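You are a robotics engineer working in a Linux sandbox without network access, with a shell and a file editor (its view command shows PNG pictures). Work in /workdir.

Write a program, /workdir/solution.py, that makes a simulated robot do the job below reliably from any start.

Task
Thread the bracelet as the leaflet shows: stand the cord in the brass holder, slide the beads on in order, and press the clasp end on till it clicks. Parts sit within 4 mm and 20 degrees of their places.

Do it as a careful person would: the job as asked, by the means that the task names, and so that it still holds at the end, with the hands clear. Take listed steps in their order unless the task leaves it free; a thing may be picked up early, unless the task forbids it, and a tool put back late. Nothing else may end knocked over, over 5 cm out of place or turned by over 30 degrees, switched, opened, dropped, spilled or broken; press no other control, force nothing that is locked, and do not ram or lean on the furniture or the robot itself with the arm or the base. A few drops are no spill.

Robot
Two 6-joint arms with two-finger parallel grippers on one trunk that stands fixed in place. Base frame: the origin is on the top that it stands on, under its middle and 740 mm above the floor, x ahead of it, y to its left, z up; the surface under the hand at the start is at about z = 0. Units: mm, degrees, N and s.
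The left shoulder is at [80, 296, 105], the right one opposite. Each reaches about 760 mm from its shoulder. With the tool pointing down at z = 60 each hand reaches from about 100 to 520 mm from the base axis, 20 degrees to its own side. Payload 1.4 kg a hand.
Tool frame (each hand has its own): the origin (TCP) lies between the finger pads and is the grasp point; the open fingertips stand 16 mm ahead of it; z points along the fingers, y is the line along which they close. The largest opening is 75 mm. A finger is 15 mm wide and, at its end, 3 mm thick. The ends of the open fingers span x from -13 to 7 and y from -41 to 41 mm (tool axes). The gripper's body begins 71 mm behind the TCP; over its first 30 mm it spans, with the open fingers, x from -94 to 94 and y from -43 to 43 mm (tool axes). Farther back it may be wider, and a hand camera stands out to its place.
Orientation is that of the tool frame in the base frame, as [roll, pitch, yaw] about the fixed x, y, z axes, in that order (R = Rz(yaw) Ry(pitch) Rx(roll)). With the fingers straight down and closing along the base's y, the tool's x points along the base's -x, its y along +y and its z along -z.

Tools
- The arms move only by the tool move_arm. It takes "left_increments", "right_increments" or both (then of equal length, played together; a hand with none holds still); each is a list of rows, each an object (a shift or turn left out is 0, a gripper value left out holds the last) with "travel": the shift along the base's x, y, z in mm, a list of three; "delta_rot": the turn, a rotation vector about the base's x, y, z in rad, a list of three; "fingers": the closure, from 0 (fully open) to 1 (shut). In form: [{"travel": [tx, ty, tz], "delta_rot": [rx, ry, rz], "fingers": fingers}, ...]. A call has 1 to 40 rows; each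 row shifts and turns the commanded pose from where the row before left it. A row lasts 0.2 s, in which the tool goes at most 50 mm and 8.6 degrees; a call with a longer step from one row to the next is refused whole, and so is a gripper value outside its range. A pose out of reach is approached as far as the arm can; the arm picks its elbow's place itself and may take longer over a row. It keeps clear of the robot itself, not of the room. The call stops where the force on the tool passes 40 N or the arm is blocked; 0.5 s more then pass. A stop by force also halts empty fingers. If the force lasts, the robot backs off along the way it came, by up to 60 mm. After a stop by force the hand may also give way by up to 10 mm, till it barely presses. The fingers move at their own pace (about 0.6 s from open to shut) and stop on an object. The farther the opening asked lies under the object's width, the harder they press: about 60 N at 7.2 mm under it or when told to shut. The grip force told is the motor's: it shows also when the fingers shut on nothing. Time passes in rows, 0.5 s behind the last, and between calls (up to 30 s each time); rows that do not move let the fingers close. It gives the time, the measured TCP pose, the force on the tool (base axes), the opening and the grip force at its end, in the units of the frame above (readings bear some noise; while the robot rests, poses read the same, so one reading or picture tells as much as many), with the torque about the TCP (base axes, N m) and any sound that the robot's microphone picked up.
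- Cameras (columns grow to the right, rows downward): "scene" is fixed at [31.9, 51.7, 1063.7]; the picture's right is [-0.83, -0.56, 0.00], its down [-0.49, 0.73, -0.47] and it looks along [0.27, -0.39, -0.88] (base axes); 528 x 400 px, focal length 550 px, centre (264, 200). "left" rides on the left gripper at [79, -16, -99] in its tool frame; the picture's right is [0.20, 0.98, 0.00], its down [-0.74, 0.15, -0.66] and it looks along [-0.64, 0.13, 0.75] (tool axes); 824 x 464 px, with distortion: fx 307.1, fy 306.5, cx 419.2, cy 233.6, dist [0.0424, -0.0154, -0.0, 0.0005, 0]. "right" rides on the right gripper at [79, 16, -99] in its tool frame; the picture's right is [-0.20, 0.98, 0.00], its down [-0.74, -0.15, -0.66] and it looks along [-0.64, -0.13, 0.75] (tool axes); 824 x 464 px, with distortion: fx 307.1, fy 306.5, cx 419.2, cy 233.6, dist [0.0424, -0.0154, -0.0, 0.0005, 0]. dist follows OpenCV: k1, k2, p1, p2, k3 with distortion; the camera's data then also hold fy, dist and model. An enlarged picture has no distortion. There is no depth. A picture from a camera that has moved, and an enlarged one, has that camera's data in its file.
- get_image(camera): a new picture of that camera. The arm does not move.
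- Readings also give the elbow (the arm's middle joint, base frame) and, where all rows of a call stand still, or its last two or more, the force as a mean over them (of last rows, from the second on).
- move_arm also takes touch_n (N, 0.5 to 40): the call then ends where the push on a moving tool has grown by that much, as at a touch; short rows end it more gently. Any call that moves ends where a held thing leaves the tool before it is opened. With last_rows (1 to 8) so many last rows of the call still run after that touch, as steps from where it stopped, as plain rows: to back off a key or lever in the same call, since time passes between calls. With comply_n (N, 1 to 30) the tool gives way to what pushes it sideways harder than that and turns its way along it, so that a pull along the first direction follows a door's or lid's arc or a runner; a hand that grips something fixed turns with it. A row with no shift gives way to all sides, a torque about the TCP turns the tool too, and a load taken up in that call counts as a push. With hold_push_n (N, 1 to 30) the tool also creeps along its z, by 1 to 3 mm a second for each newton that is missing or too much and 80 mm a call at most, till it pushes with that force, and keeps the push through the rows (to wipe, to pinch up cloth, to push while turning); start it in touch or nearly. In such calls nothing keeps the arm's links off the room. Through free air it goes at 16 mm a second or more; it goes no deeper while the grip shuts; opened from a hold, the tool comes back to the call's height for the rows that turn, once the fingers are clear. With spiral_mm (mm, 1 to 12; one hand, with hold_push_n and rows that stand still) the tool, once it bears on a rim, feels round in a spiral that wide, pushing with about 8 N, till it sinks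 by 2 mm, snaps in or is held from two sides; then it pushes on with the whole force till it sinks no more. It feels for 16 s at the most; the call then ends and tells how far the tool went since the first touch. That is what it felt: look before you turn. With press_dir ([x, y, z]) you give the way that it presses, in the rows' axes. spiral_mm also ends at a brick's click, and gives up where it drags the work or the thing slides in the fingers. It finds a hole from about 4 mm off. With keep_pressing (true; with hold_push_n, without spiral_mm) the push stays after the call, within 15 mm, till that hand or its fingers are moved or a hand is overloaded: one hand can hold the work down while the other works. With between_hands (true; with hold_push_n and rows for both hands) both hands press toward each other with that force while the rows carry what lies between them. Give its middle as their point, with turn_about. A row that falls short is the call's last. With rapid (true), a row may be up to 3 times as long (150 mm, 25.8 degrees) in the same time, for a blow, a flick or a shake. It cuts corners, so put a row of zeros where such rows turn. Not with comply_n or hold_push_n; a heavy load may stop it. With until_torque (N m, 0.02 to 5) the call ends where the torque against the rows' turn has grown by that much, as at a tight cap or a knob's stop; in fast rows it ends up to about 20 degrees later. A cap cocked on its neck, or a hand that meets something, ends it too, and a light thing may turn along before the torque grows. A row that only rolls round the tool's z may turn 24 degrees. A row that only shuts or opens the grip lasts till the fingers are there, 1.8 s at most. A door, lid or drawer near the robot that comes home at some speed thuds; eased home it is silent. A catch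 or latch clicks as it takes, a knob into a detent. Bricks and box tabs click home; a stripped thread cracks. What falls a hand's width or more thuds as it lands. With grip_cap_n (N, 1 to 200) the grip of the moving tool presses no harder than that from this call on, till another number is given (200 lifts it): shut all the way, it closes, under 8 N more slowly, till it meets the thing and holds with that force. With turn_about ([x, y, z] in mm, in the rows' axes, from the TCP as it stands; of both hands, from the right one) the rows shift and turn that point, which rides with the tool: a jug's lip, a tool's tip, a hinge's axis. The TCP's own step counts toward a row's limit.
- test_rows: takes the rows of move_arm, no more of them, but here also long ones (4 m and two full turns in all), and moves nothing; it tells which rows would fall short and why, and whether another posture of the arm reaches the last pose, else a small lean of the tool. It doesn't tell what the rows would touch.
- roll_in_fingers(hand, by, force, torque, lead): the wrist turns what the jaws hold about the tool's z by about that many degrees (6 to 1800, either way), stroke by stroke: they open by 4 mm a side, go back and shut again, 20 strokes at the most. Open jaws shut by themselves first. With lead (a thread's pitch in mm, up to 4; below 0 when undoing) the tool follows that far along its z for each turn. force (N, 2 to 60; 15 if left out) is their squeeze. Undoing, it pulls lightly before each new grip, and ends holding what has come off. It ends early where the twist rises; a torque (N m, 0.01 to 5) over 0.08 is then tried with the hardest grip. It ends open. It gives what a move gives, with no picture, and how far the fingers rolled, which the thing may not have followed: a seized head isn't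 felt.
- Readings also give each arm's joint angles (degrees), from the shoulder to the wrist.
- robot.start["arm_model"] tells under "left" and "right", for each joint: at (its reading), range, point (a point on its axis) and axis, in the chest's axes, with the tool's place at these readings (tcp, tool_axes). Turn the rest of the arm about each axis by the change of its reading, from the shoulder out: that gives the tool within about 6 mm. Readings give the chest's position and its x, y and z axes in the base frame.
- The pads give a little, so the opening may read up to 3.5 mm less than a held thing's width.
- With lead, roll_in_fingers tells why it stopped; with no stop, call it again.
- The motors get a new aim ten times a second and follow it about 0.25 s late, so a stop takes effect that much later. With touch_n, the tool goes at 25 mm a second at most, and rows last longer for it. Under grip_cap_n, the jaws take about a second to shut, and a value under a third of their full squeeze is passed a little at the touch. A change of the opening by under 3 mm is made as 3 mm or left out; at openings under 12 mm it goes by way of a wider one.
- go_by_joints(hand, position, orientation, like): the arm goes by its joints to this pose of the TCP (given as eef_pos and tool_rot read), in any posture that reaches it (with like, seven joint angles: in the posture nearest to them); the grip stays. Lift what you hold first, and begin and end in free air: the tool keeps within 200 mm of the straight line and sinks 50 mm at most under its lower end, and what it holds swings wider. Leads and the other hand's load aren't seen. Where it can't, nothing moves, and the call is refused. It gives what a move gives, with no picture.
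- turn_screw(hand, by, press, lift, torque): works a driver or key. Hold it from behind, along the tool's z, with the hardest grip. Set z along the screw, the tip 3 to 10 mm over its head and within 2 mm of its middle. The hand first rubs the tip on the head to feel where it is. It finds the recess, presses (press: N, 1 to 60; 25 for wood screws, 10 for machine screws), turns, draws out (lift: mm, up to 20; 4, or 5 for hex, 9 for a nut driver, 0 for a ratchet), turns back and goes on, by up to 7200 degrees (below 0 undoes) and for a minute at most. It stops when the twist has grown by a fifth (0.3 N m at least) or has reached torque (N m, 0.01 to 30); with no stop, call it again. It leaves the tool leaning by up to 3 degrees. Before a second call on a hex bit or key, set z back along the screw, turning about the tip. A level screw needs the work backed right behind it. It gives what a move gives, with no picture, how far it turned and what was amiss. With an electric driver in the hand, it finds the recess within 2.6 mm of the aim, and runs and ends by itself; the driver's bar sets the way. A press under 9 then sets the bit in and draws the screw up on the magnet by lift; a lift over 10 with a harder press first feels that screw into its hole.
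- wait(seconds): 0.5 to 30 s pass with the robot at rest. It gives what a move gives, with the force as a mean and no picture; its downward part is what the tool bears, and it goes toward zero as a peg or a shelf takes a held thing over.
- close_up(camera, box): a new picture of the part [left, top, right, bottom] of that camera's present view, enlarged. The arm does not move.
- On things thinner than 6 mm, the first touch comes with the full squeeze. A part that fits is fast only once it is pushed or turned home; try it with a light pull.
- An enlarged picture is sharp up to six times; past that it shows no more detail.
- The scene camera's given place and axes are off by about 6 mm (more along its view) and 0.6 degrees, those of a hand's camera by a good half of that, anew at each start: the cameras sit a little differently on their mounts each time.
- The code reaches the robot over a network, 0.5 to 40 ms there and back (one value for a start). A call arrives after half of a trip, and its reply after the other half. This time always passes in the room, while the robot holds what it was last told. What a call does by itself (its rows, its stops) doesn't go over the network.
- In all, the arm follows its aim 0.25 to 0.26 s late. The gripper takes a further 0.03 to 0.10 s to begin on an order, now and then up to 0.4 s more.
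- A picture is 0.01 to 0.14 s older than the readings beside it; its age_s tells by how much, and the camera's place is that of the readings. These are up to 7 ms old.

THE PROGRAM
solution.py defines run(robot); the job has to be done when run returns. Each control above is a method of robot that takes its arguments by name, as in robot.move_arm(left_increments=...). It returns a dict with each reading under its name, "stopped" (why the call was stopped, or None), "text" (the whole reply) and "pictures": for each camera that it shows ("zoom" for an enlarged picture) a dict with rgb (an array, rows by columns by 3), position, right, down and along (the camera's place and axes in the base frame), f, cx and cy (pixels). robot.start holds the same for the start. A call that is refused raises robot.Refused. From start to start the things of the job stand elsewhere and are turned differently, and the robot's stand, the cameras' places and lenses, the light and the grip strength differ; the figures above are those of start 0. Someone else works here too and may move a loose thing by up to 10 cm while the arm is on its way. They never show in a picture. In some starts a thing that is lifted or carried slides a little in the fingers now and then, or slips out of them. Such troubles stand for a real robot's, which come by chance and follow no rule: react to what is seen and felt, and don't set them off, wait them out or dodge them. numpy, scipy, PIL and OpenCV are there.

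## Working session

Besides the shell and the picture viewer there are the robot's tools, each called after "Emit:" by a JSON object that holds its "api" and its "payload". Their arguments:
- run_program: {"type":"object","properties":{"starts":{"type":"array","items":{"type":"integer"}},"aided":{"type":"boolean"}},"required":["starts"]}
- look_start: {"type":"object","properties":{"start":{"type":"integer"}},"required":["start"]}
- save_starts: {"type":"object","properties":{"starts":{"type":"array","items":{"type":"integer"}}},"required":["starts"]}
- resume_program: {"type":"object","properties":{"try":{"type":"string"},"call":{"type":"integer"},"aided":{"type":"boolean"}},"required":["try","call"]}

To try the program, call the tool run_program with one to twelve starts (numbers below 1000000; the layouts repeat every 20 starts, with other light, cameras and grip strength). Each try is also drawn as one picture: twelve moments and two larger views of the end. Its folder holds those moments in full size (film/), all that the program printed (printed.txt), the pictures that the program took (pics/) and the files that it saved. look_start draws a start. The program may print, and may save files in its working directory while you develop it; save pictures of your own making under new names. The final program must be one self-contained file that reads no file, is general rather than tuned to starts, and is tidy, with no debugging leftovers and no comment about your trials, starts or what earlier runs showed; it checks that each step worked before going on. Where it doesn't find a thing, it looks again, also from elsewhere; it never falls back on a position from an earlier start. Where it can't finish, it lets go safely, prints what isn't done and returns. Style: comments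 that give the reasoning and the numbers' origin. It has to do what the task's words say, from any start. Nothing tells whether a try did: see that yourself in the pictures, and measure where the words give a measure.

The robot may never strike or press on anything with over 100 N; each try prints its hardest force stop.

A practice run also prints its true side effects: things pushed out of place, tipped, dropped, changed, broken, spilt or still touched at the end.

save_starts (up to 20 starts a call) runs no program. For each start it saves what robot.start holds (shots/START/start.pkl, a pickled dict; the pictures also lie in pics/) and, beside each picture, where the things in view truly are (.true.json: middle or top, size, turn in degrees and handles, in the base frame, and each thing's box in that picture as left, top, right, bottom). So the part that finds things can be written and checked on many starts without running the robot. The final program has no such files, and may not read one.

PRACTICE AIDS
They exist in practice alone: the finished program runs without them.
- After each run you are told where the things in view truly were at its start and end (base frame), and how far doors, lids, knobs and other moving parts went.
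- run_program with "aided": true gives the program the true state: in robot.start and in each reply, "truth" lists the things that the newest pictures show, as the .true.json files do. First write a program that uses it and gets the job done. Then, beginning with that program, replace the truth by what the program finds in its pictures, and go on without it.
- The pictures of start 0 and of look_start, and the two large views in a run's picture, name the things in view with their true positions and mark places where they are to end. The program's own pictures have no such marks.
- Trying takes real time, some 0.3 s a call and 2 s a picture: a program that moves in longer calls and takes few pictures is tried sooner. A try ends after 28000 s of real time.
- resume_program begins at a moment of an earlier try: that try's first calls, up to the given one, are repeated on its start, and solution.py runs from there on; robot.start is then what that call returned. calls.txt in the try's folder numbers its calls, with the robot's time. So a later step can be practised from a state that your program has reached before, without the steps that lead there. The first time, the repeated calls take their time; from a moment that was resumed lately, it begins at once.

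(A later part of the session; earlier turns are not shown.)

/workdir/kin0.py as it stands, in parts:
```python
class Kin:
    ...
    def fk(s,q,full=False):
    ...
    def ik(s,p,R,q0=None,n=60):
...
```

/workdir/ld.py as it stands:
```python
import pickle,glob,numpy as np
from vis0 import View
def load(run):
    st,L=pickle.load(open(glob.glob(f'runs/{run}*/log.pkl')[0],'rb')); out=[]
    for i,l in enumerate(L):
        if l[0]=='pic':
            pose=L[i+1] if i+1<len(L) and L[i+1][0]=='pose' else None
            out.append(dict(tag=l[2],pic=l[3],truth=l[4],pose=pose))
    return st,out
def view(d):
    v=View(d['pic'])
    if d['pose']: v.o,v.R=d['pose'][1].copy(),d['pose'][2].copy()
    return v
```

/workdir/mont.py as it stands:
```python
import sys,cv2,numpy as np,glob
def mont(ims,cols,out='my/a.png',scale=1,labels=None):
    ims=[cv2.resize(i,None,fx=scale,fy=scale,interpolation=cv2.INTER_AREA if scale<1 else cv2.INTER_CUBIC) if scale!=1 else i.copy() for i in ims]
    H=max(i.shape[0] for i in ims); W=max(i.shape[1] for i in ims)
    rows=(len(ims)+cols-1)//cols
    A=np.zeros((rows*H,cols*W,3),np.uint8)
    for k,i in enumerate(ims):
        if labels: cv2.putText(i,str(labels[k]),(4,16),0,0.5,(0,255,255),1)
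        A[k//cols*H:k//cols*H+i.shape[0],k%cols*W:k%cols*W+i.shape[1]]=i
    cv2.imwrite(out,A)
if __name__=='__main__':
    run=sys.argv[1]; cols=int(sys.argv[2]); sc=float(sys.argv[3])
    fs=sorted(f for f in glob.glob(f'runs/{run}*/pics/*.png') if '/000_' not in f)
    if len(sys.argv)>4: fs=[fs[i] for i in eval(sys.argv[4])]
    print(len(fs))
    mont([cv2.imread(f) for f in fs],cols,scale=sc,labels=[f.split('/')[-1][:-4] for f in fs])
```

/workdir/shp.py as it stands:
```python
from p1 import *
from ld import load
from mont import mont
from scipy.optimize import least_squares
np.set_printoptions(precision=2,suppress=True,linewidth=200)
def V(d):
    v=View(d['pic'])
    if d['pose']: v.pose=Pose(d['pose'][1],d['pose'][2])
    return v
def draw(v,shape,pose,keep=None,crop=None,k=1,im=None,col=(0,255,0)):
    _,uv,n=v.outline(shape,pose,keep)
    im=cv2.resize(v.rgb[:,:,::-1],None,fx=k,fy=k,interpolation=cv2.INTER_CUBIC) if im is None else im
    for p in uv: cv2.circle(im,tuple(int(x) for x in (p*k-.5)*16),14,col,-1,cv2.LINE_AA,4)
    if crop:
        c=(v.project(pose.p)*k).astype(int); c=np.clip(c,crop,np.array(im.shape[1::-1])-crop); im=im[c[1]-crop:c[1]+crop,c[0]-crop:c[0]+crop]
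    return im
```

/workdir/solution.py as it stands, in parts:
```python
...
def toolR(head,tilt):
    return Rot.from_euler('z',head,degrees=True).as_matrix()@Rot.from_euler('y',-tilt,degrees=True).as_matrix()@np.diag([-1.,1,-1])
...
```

```bash
cd /workdir; cat vis0.py; ls runs runs/011_start0 runs/011_start0/pics; python -c "
import json
d=json.load(open('shots/0/pics/000_scene.true.json'))
print(json.dumps(d)[:5000])"
```

```text
import numpy as np, cv2
from scipy.spatial.transform import Rotation as Rot
from scipy.optimize import least_squares
def rotv(w): return cv2.Rodrigues(np.asarray(w,float))[0]
def rotz(a): return rotv([0,0,np.radians(a)])
class View:
    def __init__(s,pic):
        rgb=pic['rgb']; s.f=pic['f']; s.c=np.array([pic['cx'],pic['cy']])
        if 'dist' in pic:
            K=np.array([[s.f,0,s.c[0]-.5],[0,pic['fy'],s.c[1]-.5],[0,0,1]]); K2=K.copy(); K2[1,1]=s.f
            m=cv2.initUndistortRectifyMap(K,np.array(pic['dist']),None,K2,rgb.shape[1::-1],cv2.CV_32FC1)
            rgb=cv2.remap(rgb,*m,cv2.INTER_CUBIC,borderMode=cv2.BORDER_REPLICATE)
        s.rgb=rgb; s.im=cv2.GaussianBlur(rgb.astype('f4'),(0,0),0.8)
        s.o=np.array(pic['position'],float); s.R=Rot.from_matrix(np.array([pic['right'],pic['down'],pic['along']]).T).as_matrix()
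        s.H,s.W=rgb.shape[:2]
    def proj(s,X,o=None,R=None):
        d=(X-(s.o if o is None else o))@(s.R if R is None else R)
        return s.c+s.f*d[...,:2]/np.maximum(d[...,2:],1)
    def ray(s,uv):
        uv=np.asarray(uv,float); d=np.concatenate([(uv-s.c)/s.f,np.ones(uv.shape[:-1]+(1,))],-1)
        return d@s.R.T
    def inside(s,uv,m=3): return (uv[...,0]>m)&(uv[...,1]>m)&(uv[...,0]<s.W-m)&(uv[...,1]<s.H-m)
def sample(im,uv):
    uv=(uv-.5).astype('f4'); return cv2.remap(im,uv[...,0],uv[...,1],cv2.INTER_LINEAR,borderMode=cv2.BORDER_REPLICATE)
def edges(im,uv,n,reach,signed=False):
    t=np.arange(-np.ceil(reach)-1.5,np.ceil(reach)+1.6,0.5)
    tang=np.stack([-n[:,1],n[:,0]],1)
    prof=sum(sample(im,uv[:,None]+t[None,:,None]*n[:,None]+k*tang[:,None]) for k in(-1.5,0,1.5))/3
    g=prof[:,2:]-prof[:,:-2]; t=t[1:-1]
    g=np.maximum(-g,0) if signed else (np.linalg.norm(g,axis=2) if g.ndim==3 else np.abs(g))
    peak=(g[:,1:-1]>=g[:,2:])&(g[:,1:-1]>g[:,:-2])
    sc=g[:,1:-1]*peak*np.exp(-.5*(t[1:-1]/reach)**2)
    k=sc.argmax(1)+1; i=np.arange(len(uv))
    a,b,c=g[i,k-1],g[i,k],g[i,k+1]
    off=t[k]+.25*(a-c)/np.minimum(a-2*b+c,-1e-6)
    return off,b*(sc.max(1)>0)
def draw(v,uv,col=(0,255,0),im=None,k=1):
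    im=cv2.resize(v.rgb[:,:,::-1],None,fx=k,fy=k,interpolation=cv2.INTER_CUBIC) if im is None else im
    for p in uv:
        if np.abs(p).max()<5000: cv2.circle(im,tuple(int(x) for x in (p*k-.5)*16),12,col,-1,cv2.LINE_AA,4)
    return im
def tray_pts(eye,t=6.7,rho=2.55,L=78,Wd=59.1,H=13.9,fl=4):
    X=[];T=[];N=[]
    for ax,sg in((0,1),(0,-1),(1,1),(1,-1)):
        e=np.zeros(3);e[ax]=sg; a=np.zeros(3);a[1-ax]=1; half,run=((L,Wd),(Wd,L))[ax]
        z=np.array([0,0,1.]); s=np.linspace(-run+16,run-16,24)[:,None]
        ey=np.array([eye@e,eye[2]])
        for side in(-1,1):
            wall=half-t if side<0 else half
            facing=(ey[0]-wall)*side>0
            if facing and side<0: c,r=np.array([wall,fl]),0
            elif facing: c,r=np.array([wall-rho,rho+2]),rho
            else: c,r=np.array([wall-side*rho,H-rho]),rho
            d=ey-c; d/=np.linalg.norm(d); nn=np.array([d[1],-d[0]])*side
            c=c+r*nn
            X.append(c[0]*e+c[1]*z+s*a); T.append(np.tile(a,(24,1))); N.append(np.tile(nn[0]*e+nn[1]*z,(24,1)))
    return np.vstack(X),np.vstack(T),np.vstack(N)
def normals(pr,X,T,N):
    uv=pr(X); t=pr(X+.1*T)-uv; n=np.stack([-t[:,1],t[:,0]],1); n/=np.linalg.norm(n,axis=1)[:,None]+1e-12
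    n*=np.where(((pr(X+.1*N)-uv)*n).sum(1)<0,-1,1)[:,None]
    return uv,n
def wood(v): return v.im[...,0]-v.im[...,2]
def fit_tray_cam(v,c,yaw,shape={},reaches=(25,15,8,4,2,2)):
    Rt=rotz(yaw); c=np.array([c[0],c[1],0.]); o,R=v.o.copy(),v.R.copy(); im=wood(v)
    for reach in reaches:
        reach=max(reach*v.f/307*0.8,2)
        X,T,N=tray_pts((o-c)@Rt,**shape); X=X@Rt.T+c;T=T@Rt.T;N=N@Rt.T
        uv,n=normals(lambda X:v.proj(X,o,R),X,T,N)
        off,st=edges(im,uv,n,reach,True); ok=v.inside(uv,5)&(st>4)
        tgt=uv+off[:,None]*n
        def res(x): return np.r_[(((v.proj(X,o+x[:3],rotv(x[3:]/200)@R)-tgt)*n).sum(1))[ok],x*0.05*reach]
        s=least_squares(res,np.zeros(6),loss='cauchy',f_scale=reach/5); o=o+s.x[:3]; R=rotv(s.x[3:]/200)@R
    r=s.fun[:-6]
    return o,R,(np.abs(r)<0.7).sum(),np.median(np.abs(r)),v.proj(X,o,R)
def ortho(v,c,z,half,ppm,o=None,R=None,yaw=0):
    g=(np.arange(int(2*half*ppm))+.5)/ppm-half
    X,Y=np.meshgrid(-g,-g,indexing='ij')
    P=np.stack([X,Y,np.zeros_like(X)],-1)@rotz(yaw).T+[c[0],c[1],z]
    return sample(v.rgb,v.proj(P,o,R))[:,:,::-1].copy()
def box_pts(eye,hx,hy,z0,z1,rho,n=16,crease=False,inset=4):
    X=[];T=[];N=[];K=[]
    half=np.array([hx,hy,(z1-z0)/2]); c0=np.array([0,0,(z0+z1)/2]); e=eye-c0
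    for ax in range(3):
        i,j=[(1,2),(0,2),(0,1)][ax]
        for si in(-1,1):
            for sj in(-1,1):
                fi=e[i]*si>half[i]; fj=e[j]*sj>half[j]
                if not(fi or fj) or (fi and fj and not crease): continue
                c=np.zeros(3); c[i]=si*(half[i]-rho); c[j]=sj*(half[j]-rho)
                a=np.eye(3)[ax]; nn=np.cross(a,e-c); nn/=np.linalg.norm(nn)
                out=np.zeros(3); out[i]=si; out[j]=sj
                if fi and fj: nn=out/2**.5
                elif nn@out<0: nn=-nn
                m=n if ax<2 else n//2
                r=max(half[ax]-inset,.5)
                X.append(c0+c+rho*nn+np.linspace(-r,r,m)[:,None]*a); T.append(np.tile(a,(m,1))); N.append(np.tile(nn,(m,1))); K.append(np.full(m,fi and fj))
    return np.vstack(X),np.vstack(T),np.vstack(N)
def oval(a,b,n,z,m=48):
    t=(np.arange(m)+.5)*2*np.pi/m; c,s=np.cos(t),np.sin(t)
    r=(np.abs(c)**n+np.abs(s)**n)**(-1/n); x,y=r*c,r*s
    N=np.stack([np.sign(x)*np.abs(x)**(n-1)/a,np.sign(y)*np.abs(y)**(n-1)/b,0*x],1); N/=np.linalg.norm(N,axis=1)[:,None]
    return np.stack([a*x,b*y,z+0*x],1),np.stack([-N[:,1],N[:,0],0*x],1),N
def cat(*parts): return tuple(np.concatenate(p) for p in zip(*parts))
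def joint(items,sh,keys,reaches,verbose=True,fs=.5,prior=0.01):
    """items: dict(v,o,R (camera in object frame),pts(eye,sh),free(6 bools), im, signed)"""
    for reach in reaches:
        obs=[]
        for it in items:
            v=it['v']; uv,n=normals(lambda X:v.proj(X,it['o'],it['R']),*it['pts'](it['o'],sh))
            off,s=edges(it.get('im',v.im),uv,n,reach*it.get('k',1),it.get('signed',False)); obs.append((uv+off[:,None]*n,n,v.inside(uv,5)&(s>it.get('min',5))))
        def pose(it,y):
            y=y*it.get('free',np.ones(6)); Q=rotv(y[3:]/it.get('lever',100)); return Q@(it['o']+y[:3]),Q@it['R']
        def res(x):
            s2=dict(sh); r=[]
            for a,b in zip(keys,x): s2[a]+=b
            for k,it in enumerate(items):
                tg,n,ok=obs[k]; o,R=pose(it,x[len(keys)+6*k:][:6])
                r.append((((it['v'].proj(it['pts'](it['o'],s2,)[0] if keys else it['X'],o,R)-tg)*n).sum(1))[ok])
            return np.concatenate(r+[x*prior*reach])
        for it in items: it['X']=it['pts'](it['o'],sh)[0]
        s=least_squares(res,np.zeros(len(keys)+6*len(items)),loss='cauchy',f_scale=max(fs,reach/5),max_nfev=10)
        for a,b in zip(keys,s.x): sh[a]+=b
        for k,it in enumerate(items): it['o'],it['R']=pose(it,s.x[len(keys)+6*k:][:6])
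        if verbose and keys: print({a:round(float(sh[a]),2) for a in keys},round(np.median(np.abs(s.fun)),2))
    return sh
runs:
002_start0
003_start4
004_start4
005_start18
006_start18
007_start18
008_start18
009_start18
010_start18
011_start0
011_start1
011_start2
011_start3
011_start4
011_start5
011_start6
011_start7
011_start8
011_start9
012_start10
012_start11
012_start12
012_start13
012_start14
012_start15
012_start16
012_start17
012_start18
012_start19

runs/011_start0:
calls.txt
film
film.png
log.pkl
pics
printed.txt
solution.py

runs/011_start0/pics:
000_left.json
000_left.png
000_right.json
000_right.png
000_scene.json
000_scene.png
002_right.json
002_right.png
003_zoom.json
003_zoom.png
005_right.json
005_right.png
008_right.json
008_right.png
009_zoom.json
009_zoom.png
011_right.json
011_right.png
{"time_s": 0.0, "things": [{"name": "silver ribbed spacer", "centre": [305.0, -212.0, 9.0], "size": [15.0, 11.0, 9.0], "yaw": -95.0, "tilt": 0, "foot_top_z": [4.0, 13.0], "box": [218, 284, 225, 292]}, {"name": "teal ceramic bead", "centre": [164.0, -486.0, 11.0], "size": [18.0, 14.0, 13.0], "yaw": -133.0, "tilt": 0, "foot_top_z": [4.0, 17.0], "box": [346, 218, 353, 226]}, {"name": "gold barrel bead", "centre": [260.0, -200.0, 10.0], "size": [16.0, 12.0, 11.0], "yaw": -124.0, "tilt": 0, "foot_top_z": [4.0, 15.0], "box": [232, 301, 241, 308]}, {"name": "red ceramic bead", "centre": [203.0, -510.0, 11.0], "size": [18.0, 14.0, 13.0], "yaw": -104.0, "tilt": 0, "foot_top_z": [4.0, 17.0], "box": [336, 200, 345, 209]}, {"name": "crystal barrel", "centre": [239.0, -285.0, 14.0], "size": [15.0, 11.0, 20.0], "yaw": -91.0, "tilt": 0, "foot_top_z": [4.0, 24.0], "box": [266, 271, 273, 281]}, {"name": "red ceramic bead", "centre": [211.0, -411.0, 11.0], "size": [18.0, 14.0, 13.0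], "yaw": -125.0, "tilt": 0, "foot_top_z": [4.0, 17.0], "box": [309, 233, 318, 241]}, {"name": "gold barrel bead", "centre": [283.0, -297.0, 10.0], "size": [16.0, 12.0, 11.0], "yaw": -103.0, "tilt": 0, "foot_top_z": [4.0, 15.0], "box": [251, 257, 259, 265]}, {"name": "teal ceramic bead", "centre": [226.0, -473.0, 11.0], "size": [18.0, 14.0, 13.0], "yaw": -141.0, "tilt": 0, "foot_top_z": [4.0, 17.0], "box": [318, 208, 327, 216]}, {"name": "silver ribbed spacer", "centre": [249.0, -243.0, 9.0], "size": [15.0, 11.0, 9.0], "yaw": -87.0, "tilt": 0, "foot_top_z": [4.0, 13.0], "box": [250, 286, 257, 295]}, {"name": "brown bracelet cord", "centre": [440.0, -250.0, 104.0], "size": [15.0, 11.0, 195.0], "yaw": -92.0, "tilt": 0, "foot_top_z": [6.0, 201.0], "box": [165, 192, 184, 240]}, {"name": "silver clasp end", "centre": [250.0, -435.0, 12.0], "size": [15.0, 11.0, 16.0], "yaw": -122.0, "tilt": 0, "foot_top_z": [4.0, 20.0], "box": [300, 214, 308, 223]}, {"name": "plain loom side", "centre": [432.0, 180.0, 6.0], "size": [260.0, 56.0, 12.0], "yaw": -90.0, "tilt": 0, "foot_top_z": [0.0, 12.0], "box": [34, 354, 96, 400]}, {"name": "bolted loom side", "centre": [317.0, 180.0, 61.0], "size": [260.0, 56.0, 122.0], "yaw": -90.0, "tilt": 0, "foot_top_z": [0.0, 122.0], "box": [111, 390, 134, 400]}, {"name": "blue ceramic bead", "centre": [187.0, -448.0, 11.0], "size": [18.0, 14.0, 13.0], "yaw": -129.0, "tilt": 0, "foot_top_z": [4.0, 17.0], "box": [328, 225, 337, 233]}, {"name": "ceramic bead tray", "centre": [207.0, -460.0, 7.0], "size": [156.0, 118.0, 14.0], "yaw": -122.0, "tilt": 0, "foot_top_z": [0.0, 14.0], "box": [283, 186, 356, 258]}, {"name": "spring comb", "centre": [367.0, 385.0, 60.0], "size": [14.0, 14.0, 101.0], "yaw": -90.0, "tilt": 0, "foot_top_z": [9.0, 110.0]}]}
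```

View /workdir/start0/pics/000_scene.png

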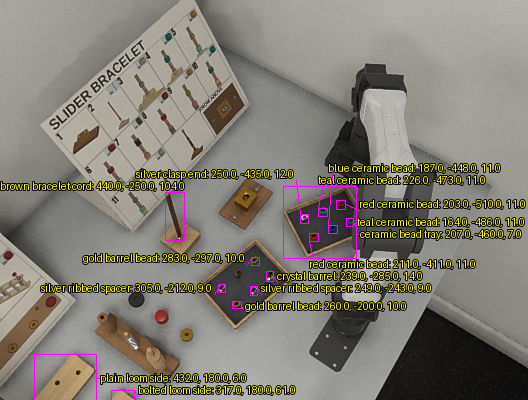

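```bash
cd /workdir; cat > t10.py <<'E'
from shp import *
import pickle,glob
ims=[]
for s in range(20):
    d=pickle.load(open(f'shots/{s}/start.pkl','rb')); ims.append(d['pictures']['scene']['rgb'][:,:,::-1])
mont(ims[:12],4,labels=range(20),scale=0.9)
print(d.keys()); print(d['pictures']['scene'].keys(), d['pictures']['right'].keys())
E
python t10.py
```

```text
dict_keys(['stopped', 'text', 't', 'left_eef_pos', 'left_tool_rot', 'left_contact_force', 'left_ft_torque', 'left_width', 'left_gripper_force', 'left_joint angles', 'left_elbow', 'right_eef_pos', 'right_tool_rot', 'right_contact_force', 'right_ft_torque', 'right_width', 'right_gripper_force', 'right_joint angles', 'right_elbow', 'chest position', 'chest axes', 'pictures', 'arm_model'])
dict_keys(['position', 'right', 'down', 'along', 'f', 'cx', 'cy', 'age_s', 'rgb']) dict_keys(['position', 'right', 'down', 'along', 'f', 'cx', 'cy', 'fy', 'dist', 'model', 'age_s', 'rgb'])
```

View /workdir/my/a.png

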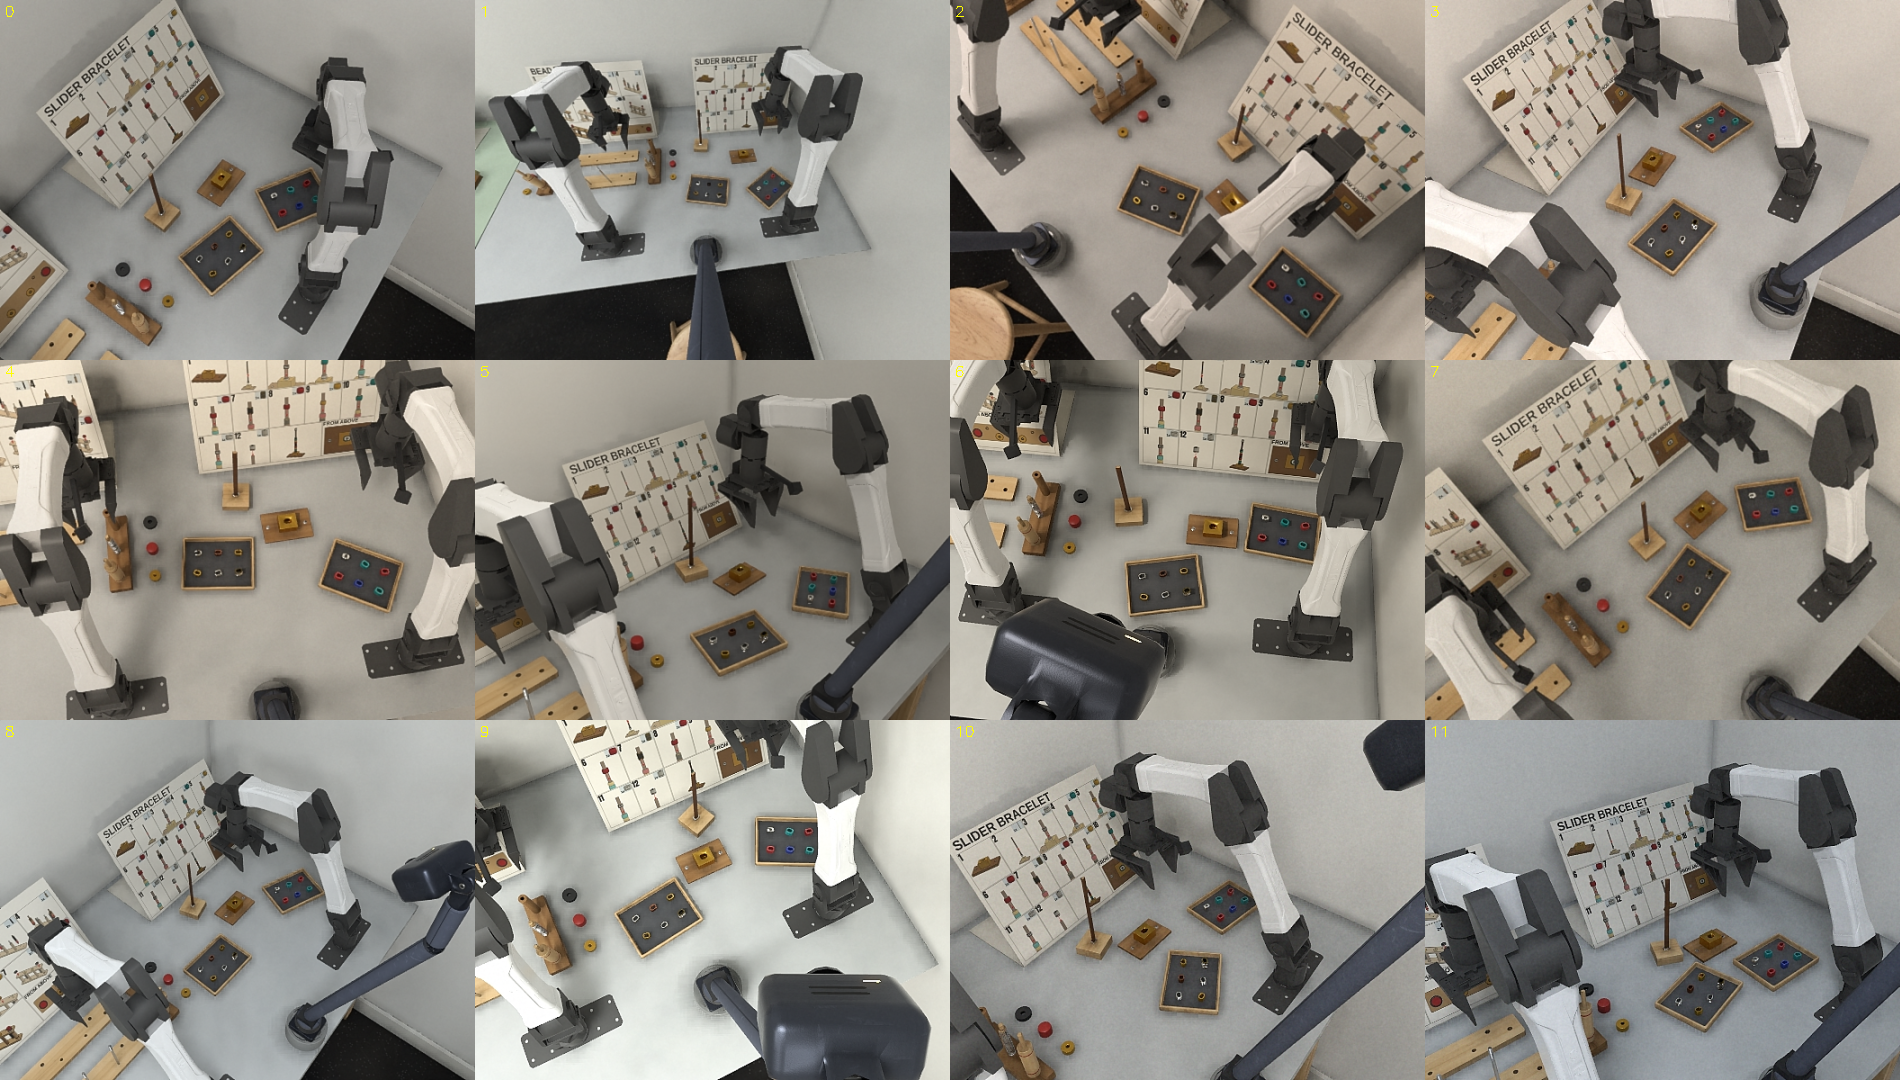

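```bash
cd /workdir; grep -h TEST -c runs/01[12]_*/printed.txt | tr '\n' ' '; cat > t10.py <<'E'
from shp import *
ims=[]
for s in range(0,12):
    st,D=load(f'01{1+s//10}_start{s}' + ('' if s>1 else '/.'  )) if False else load(f'01{1+s//10}_start{s}/../01{1+s//10}_start{s}')
    ims.append([d for d in D if d['tag']=='tips'][s%2]['pic']['rgb'][:,:,::-1])
mont(ims,4,labels=range(20),scale=0.5)
st,D=load('008'); print([(i,d['tag']) for i,d in enumerate(D)])
E
sed -i "s#runs/{run}\*/log.pkl')\[0\]#runs/{run}/log.pkl')[0] if glob.glob(f'runs/{run}/log.pkl') else glob.glob(f'runs/{run}*/log.pkl')[0]#" ld.py; cat ld.py | head -5
python t10.py
```

```text
11 10 10 10 10 10 11 10 11 11 2 2 0 4 0 1 0 0 2 0 import pickle,glob,numpy as np
from vis0 import View
def load(run):
    st,L=pickle.load(open(glob.glob(f'runs/{run}/log.pkl')[0] if glob.glob(f'runs/{run}/log.pkl') else glob.glob(f'runs/{run}*/log.pkl')[0],'rb')); out=[]
    for i,l in enumerate(L):
[(0, 'tips'), (1, 'wide'), (2, 'wide'), (3, 'block'), (4, 'block'), (5, 'block'), (6, 'foot'), (7, 'cordheld'), (8, 'holder'), (9, 'holder'), (10, 'ins'), (11, 'ins'), (12, 'ins'), (13, 'wide'), (14, ('far', 'spacer', array([257. , -33. ,   8.5]), -74)), (15, 'wide'), (16, ('hover', 'spacer', array([257. , -33. ,   8.5]), -74)), (17, 'wide'), (18, ('at', 'spacer', array([257. , -33. ,   8.5]), -74)), (19, ('grip', 'spacer', array([257. , -33. ,   8.5]), -74)), (20, ('lift', 'spacer', array([257. , -33. ,   8.5]), -74)), (21, ('over', 'spacer')), (22, ('over', 'spacer')), (23, ('over', 'spacer')), (24, ('over', 'spacer')), (25, ('on', 'spacer')), (26, 'wide'), (27, 'wide'), (28, 'wide'), (29, ('far', 'teal', array([ 268. , -298. ,   10.5]), -105)), (30, 'wide'), (31, ('hover', 'teal', array([ 268. , -298. ,   10.5]), -105)), (32,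 'wide'), (33, ('at', 'teal', array([ 268. , -298. ,   10.5]), -105)), (34, ('grip', 'teal', array([ 268. , -298. ,   10.5]), -105)), (35, ('lift', 'teal', array([ 268. , -298. ,   10.5]), -105)), (36, ('over', 'teal')), (37, ('over', 'teal')), (38, ('on', 'teal')), (39, 'wide'), (40, 'wide'), (41, 'wide'), (42, ('far', 'gold', array([ 268. , -120. ,    9.5]), -82)), (43, 'wide'), (44, ('hover', 'gold', array([ 268. , -120. ,    9.5]), -82)), (45, 'wide'), (46, ('at', 'gold', array([ 268. , -120. ,    9.5]), -82)), (47, ('grip', 'gold', array([ 268. , -120. ,    9.5]), -82)), (48, ('lift', 'gold', array([ 268. , -120. ,    9.5]), -82)), (49, ('over', 'gold')), (50, ('over', 'gold')), (51, ('over', 'gold')), (52, ('over', 'gold')), (53, ('on', 'gold')), (54, 'wide'), (55, 'wide'), (56, 'wide'), (57, ('far', 'red', array([ 271. , -342. ,   10.5]), -68)), (58, 'wide'), (59, ('hover', 'red', array([ 271. , -342. ,   10.5]), -68)), (60, 'wide'), (61, ('at', 'red', array([ 271. , -342. ,   10.5]), -68)), (62, ('grip', 'red', array([ 271. , -342. ,   10.5]), -68)), (63, ('lift', 'red', array([ 271. , -342. ,   10.5]), -68)), (64, ('over', 'red')), (65, ('over', 'red')), (66, ('over', 'red')), (67, ('over', 'red')), (68, ('on', 'red')), (69, 'wide'), (70, 'wide'), (71, 'wide'), (72, ('far', 'crystal', array([ 222., -126.,   14.]), -70)), (73, 'wide'), (74, ('hover', 'crystal', array([ 222., -126.,   14.]), -70)), (75, 'wide'), (76, ('at', 'crystal', array([ 222., -126.,   14.]), -70)), (77, ('grip', 'crystal', array([ 222., -126.,   14.]), -70)), (78, ('lift', 'crystal', array([ 222., -126.,   14.]), -70)), (79, ('over', 'crystal')), (80, ('over', 'crystal')), (81, ('over', 'crystal')), (82, ('over', 'crystal')), (83, ('on', 'crystal')), (84, 'wide'), (85, 'wide'), (86, 'wide'),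 (87, ('far', 'clasp', array([ 264., -254.,   12.]), -86)), (88, 'wide'), (89, ('hover', 'clasp', array([ 264., -254.,   12.]), -86)), (90, 'wide'), (91, ('at', 'clasp', array([ 264., -254.,   12.]), -86)), (92, ('grip', 'clasp', array([ 264., -254.,   12.]), -86)), (93, ('lift', 'clasp', array([ 264., -254.,   12.]), -86)), (94, ('over', 'clasp')), (95, ('over', 'clasp')), (96, ('over', 'clasp')), (97, ('over', 'clasp')), (98, ('on', 'clasp')), (99, ('on', 'clasp')), (100, ('on', 'clasp')), (101, ('on', 'clasp')), (102, ('on', 'clasp')), (103, ('on', 'clasp')), (104, ('on', 'clasp')), (105, 'wide')]
```

View /workdir/my/a.png

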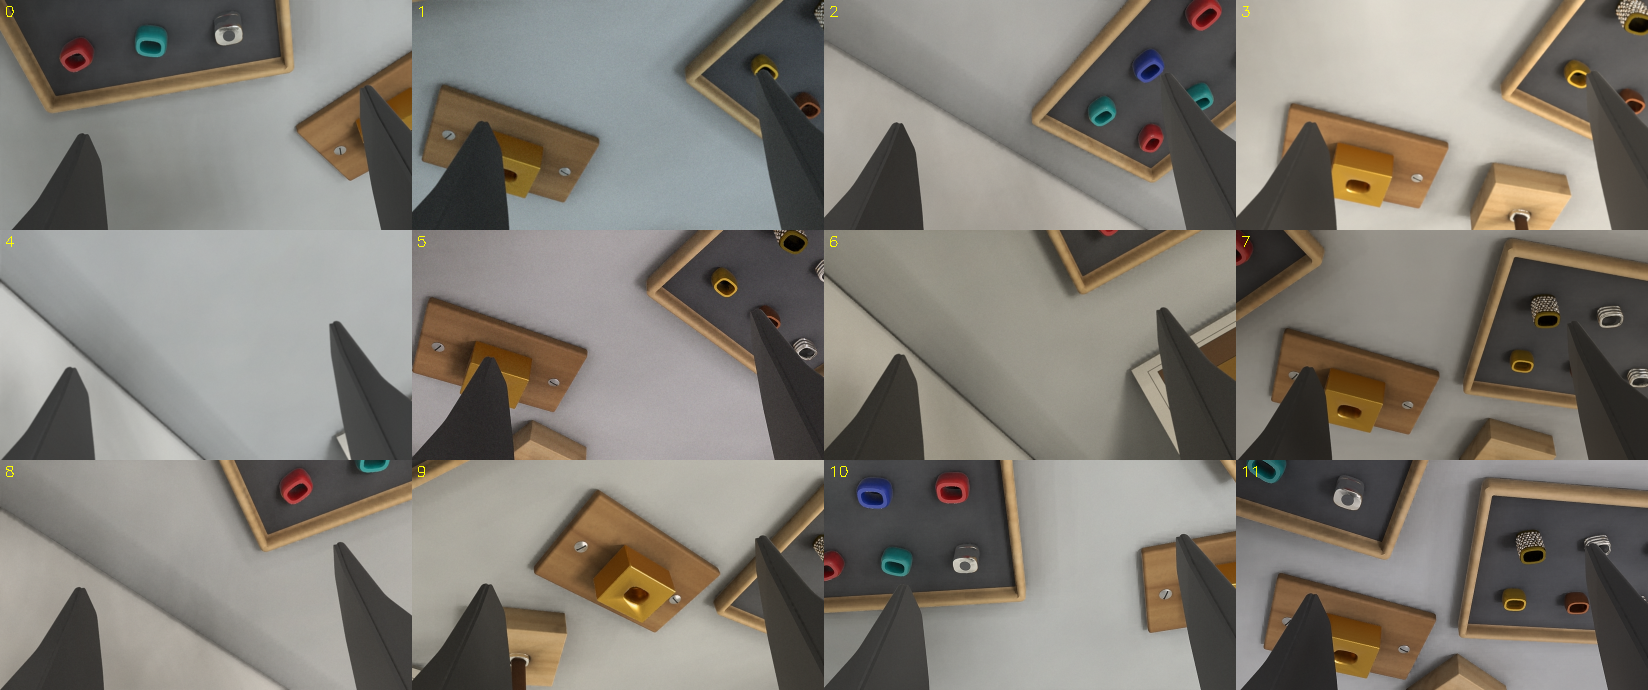

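```bash
cd /workdir; cat > t10.py <<'E'
from shp import *
st,D=load('008')
mont([D[i]['pic']['rgb'][:,:,::-1] for i in (3,6,7,9,10,12,23,25,105)],3,labels=(3,6,7,9,10,12,23,25,105),scale=0.7)
E
python t10.py; cat runs/012_start1[0138]/printed.txt | cut -c1-200 | grep TEST
```

```text
TEST crystal barrel [219.0, -213.0, 14.0] -46.0
TEST silver ribbed spacer [196.0, -176.0, 9.0] -42.0
TEST teal ceramic bead [218.0, -314.0, 11.0] -102.0
TEST red ceramic bead [264.0, -314.0, 11.0] -73.0
TEST teal ceramic bead [209.0, -412.0, 11.0] -103.0
TEST red ceramic bead [212.0, -324.0, 11.0] -95.0
TEST teal ceramic bead [257.0, -370.0, 11.0] -111.0
TEST silver clasp end [258.0, -326.0, 12.0] -92.0
TEST teal ceramic bead [225.0, -345.0, 11.0] -97.0
TEST red ceramic bead [219.0, -257.0, 11.0] -89.0
```

View /workdir/my/a.png

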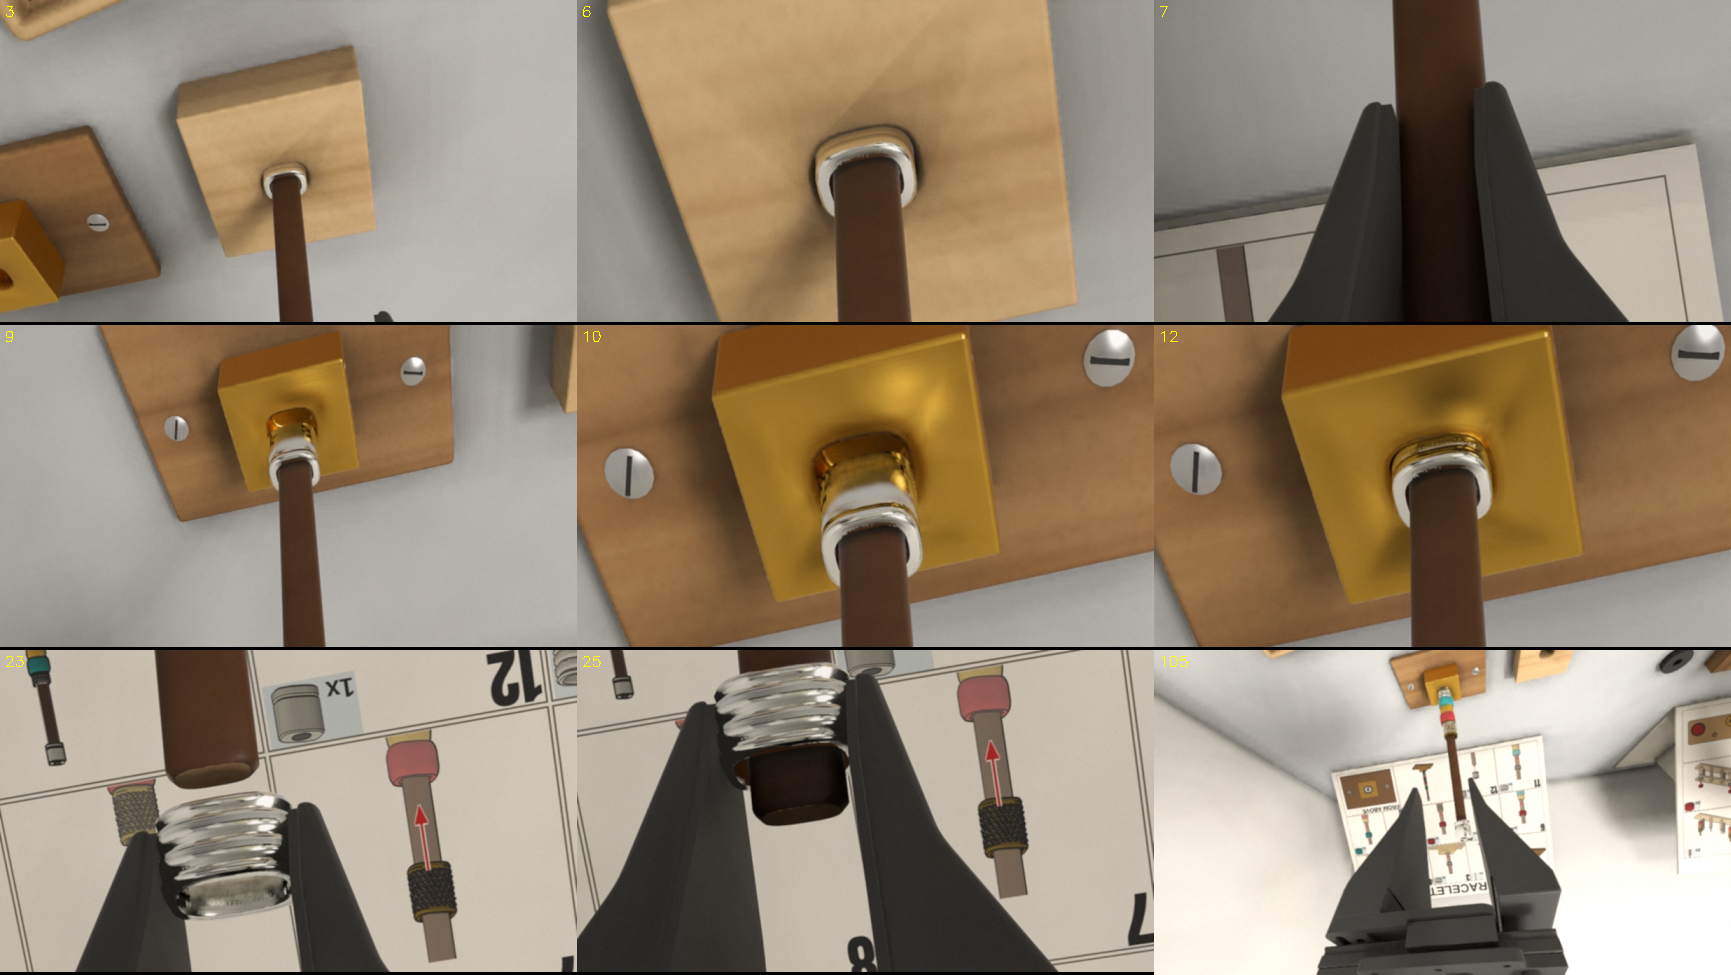

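```bash
cd /workdir
cat > t11.py <<'E'
import numpy as np,pickle
from scipy.spatial.transform import Rotation as Rot
exec(open('kin0.py').read()); from lib0 import toolR
st=pickle.load(open('shots/0/start.pkl','rb')); K=Kin(st,'right'); S=np.array([80,80,80,10,10,10.])
print(st['arm_model']['right'])
for c in [(270,-250),(290,-130),(300,-200),(377,-200),(390,-390),(390,-90)]:
  for tilt in(28,33):
    R=toolR(0,tilt); tip=np.array([c[0],c[1],209.]); p=tip-R@[2.5,0,14]
    q,e=K.ik(p,R,[0,30,70,60,90,0]); q2,_=K.ik(p+[0,0,25],R,q); _,_,P,A=K.fk(q,True)
    Jz=np.cross(A,tip-P)[:,2]/1000; dq=-np.degrees(Jz*30/S); pp,RR=K.fk(q+dq)
    print(c,tilt,'q',q,'q4+25',q2[3].round(1),'dq30N',dq,'cmd',pp-p)
E
python t11.py; cat runs/010_start18/solution.py | sed -n '/^def run/,$p' | head -50
```

```text
{'at': [-59.04, 1.35, 0.0, 103.54, 74.32, 90.68, -58.78], 'range': [[-148.0, 173.0], [-88.0, 118.0], [0.0, 0.0], [2.0, 175.0], [-88.0, 88.0], [2.0, 178.0], [-118.0, 118.0]], 'point': [[60.0, -300.0, -40.9], [70.3, -317.1, 0.0], [70.3, -317.1, 0.0], [73.5, -322.5, 264.0], [203.3, -538.7, 259.0], [224.1, -573.5, 185.5], [203.7, -540.2, 149.7]], 'axis': [[0.0, 0.0, 1.0], [0.8575, 0.5145, 0.0], [0.0, 0.0, 0.0], [0.8575, 0.5145, 0.0], [0.8575, 0.5145, 0.0], [-0.5144, 0.8574, -0.0136], [-0.0031, -0.0178, -0.9998]], 'slides': [False, False, False, False, False, False, False], 'tcp': [159.2, -542.4, 18.8], 'tool_axes': [[-1.0, 0.0045, 0.003], [0.0045, 0.9998, -0.0178], [-0.0031, -0.0178, -0.9998]]}
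(270, -250) 28 q [ 16.72 -23.89 101.88  75.01  97.77  14.86] q4+25 80.3 dq30N [-0.    4.2   6.5  12.94 -1.92  0.01] cmd [-64.05 -13.41 -46.09]
(270, -250) 33 q [ 18.34 -28.52 106.02  70.85  99.87  15.54] q4+25 75.9 dq30N [-0.    4.19  6.9  16.32 -2.72  0.01] cmd [-78.23 -17.6  -53.49]
(290, -130) 28 q [ 42.35  -6.46  88.92  76.09 108.44  38.83] q4+25 82.1 dq30N [-0.    5.68  6.32 10.18 -4.69  0.01] cmd [-48.7  -25.84 -54.47]
(290, -130) 33 q [ 44.85 -10.1   93.46  71.91 112.59  39.85] q4+25 77.7 dq30N [-0.    5.65  6.64 12.52 -6.51  0.01] cmd [-58.77 -31.82 -59.91]
(300, -200) 28 q [ 26.97 -14.14  95.54  73.24 102.3   24.2 ] q4+25 78.9 dq30N [-0.    5.14  6.53 12.11 -3.07  0.01] cmd [-59.65 -20.34 -52.06]
(300, -200) 33 q [ 28.94 -18.49 100.23  68.64 105.28  24.88] q4+25 74.1 dq30N [-0.    5.12  6.92 15.18 -4.28  0.01] cmd [-72.66 -26.   -58.82]
(377, -200) 28 q [20.08  0.32 83.19 69.95 99.28 17.9 ] q4+25 76.2 dq30N [-0.    6.71  6.67 12.71 -2.3   0.01] cmd [-63.65 -16.15 -66.41]
(377, -200) 33 q [ 21.19  -4.5   89.6   63.7  101.36  18.02] q4+25 69.7 dq30N [-0.    6.7   7.14 16.07 -3.14  0.01] cmd [-79.41 -21.01 -73.53]
(390, -390) 28 q [-17.44   2.19  81.33  69.58  81.92 -15.5 ] q4+25 75.9 dq30N [ 0.    6.92  6.7  12.9   2.    0.01] cmd [-64.82  14.28 -68.67]
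(390, -390) 33 q [-18.38  -2.76  88.05  63.05  80.12 -15.57] q4+25 69.1 dq30N [ 0.    6.91  7.18 16.33  2.73  0.01] cmd [-81.22  18.65 -75.91]
(390, -90) 28 q [ 36.24  16.37  64.08  76.34 106.12  32.92] q4+25 84.0 dq30N [-0.    7.96  6.36 11.04 -4.06  0.01] cmd [-51.34 -22.93 -77.64]
(390, -90) 33 q [ 37.78  11.46  71.95  69.42 109.5   33.04] q4+25 76.3 dq30N [-0.    7.94  6.81 13.84 -5.54  0.01] cmd [-64.64 -29.78 -83.7 ]
def run(robot):
    R=Arm(robot,'right'); E=Eye(robot,R); name='clasp'; top=np.array([377.5,-200.5,210])
    R.cp=np.array([371.28,-202.64,219.31]); R.cR=Rot.from_rotvec(-np.radians([0.68,-0.87,0.36])).as_matrix()@R.R
    st=pickle.load(open('/workdir/shots/18/start.pkl','rb')) if 'arm_model' not in robot.start else robot.start
    K=Kin(st,'right')
    def show():
        E.view(top,4,tag=('on',name)); print('ON',brief({'truth':LOG[-2][4]},name,top),brief({'truth':LOG[-2][4]},'bracelet cord'))
    R.rows([{'fingers':1}],grip_cap_n=45); show()
    g=np.array([5,0,14.5]); p0=R.p+[-2.5,-1,0]; R0=R.cR.copy(); c0=p0+R0@g
    q0,_=K.ik(p0,R0,R.q); _,_,P,A=K.fk(q0,True); Jz=np.cross(A,c0-P)[:,2]/1000
    stiff=np.array([80,80,80,10,10,10.]); et=np.zeros(3); er=np.zeros(3)
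    for F in np.arange(4,34,2.):
        pc,Rc=K.fk(q0-np.degrees(Jz*F/stiff))
        r=R.to(pc+et,rotv(er)@Rc,step=5,hold=2); show()
        e=c0-(R.p+R.R@g); w=rv(R0@R.R.T); print('F',F,r.get('right_mean force'),'e',e,np.degrees(w),r.get('heard'))
        e[2]=0; et+=.6*(e-np.cross(w,R.R@g)); er+=.6*w
        if 'click' in r['text']: print(r['text']); break
    R.to(p0,R0,step=5,hold=2); show()
    R.to(p0+[0,0,8],R0,step=2,hold=2); show()
    save(robot)
```

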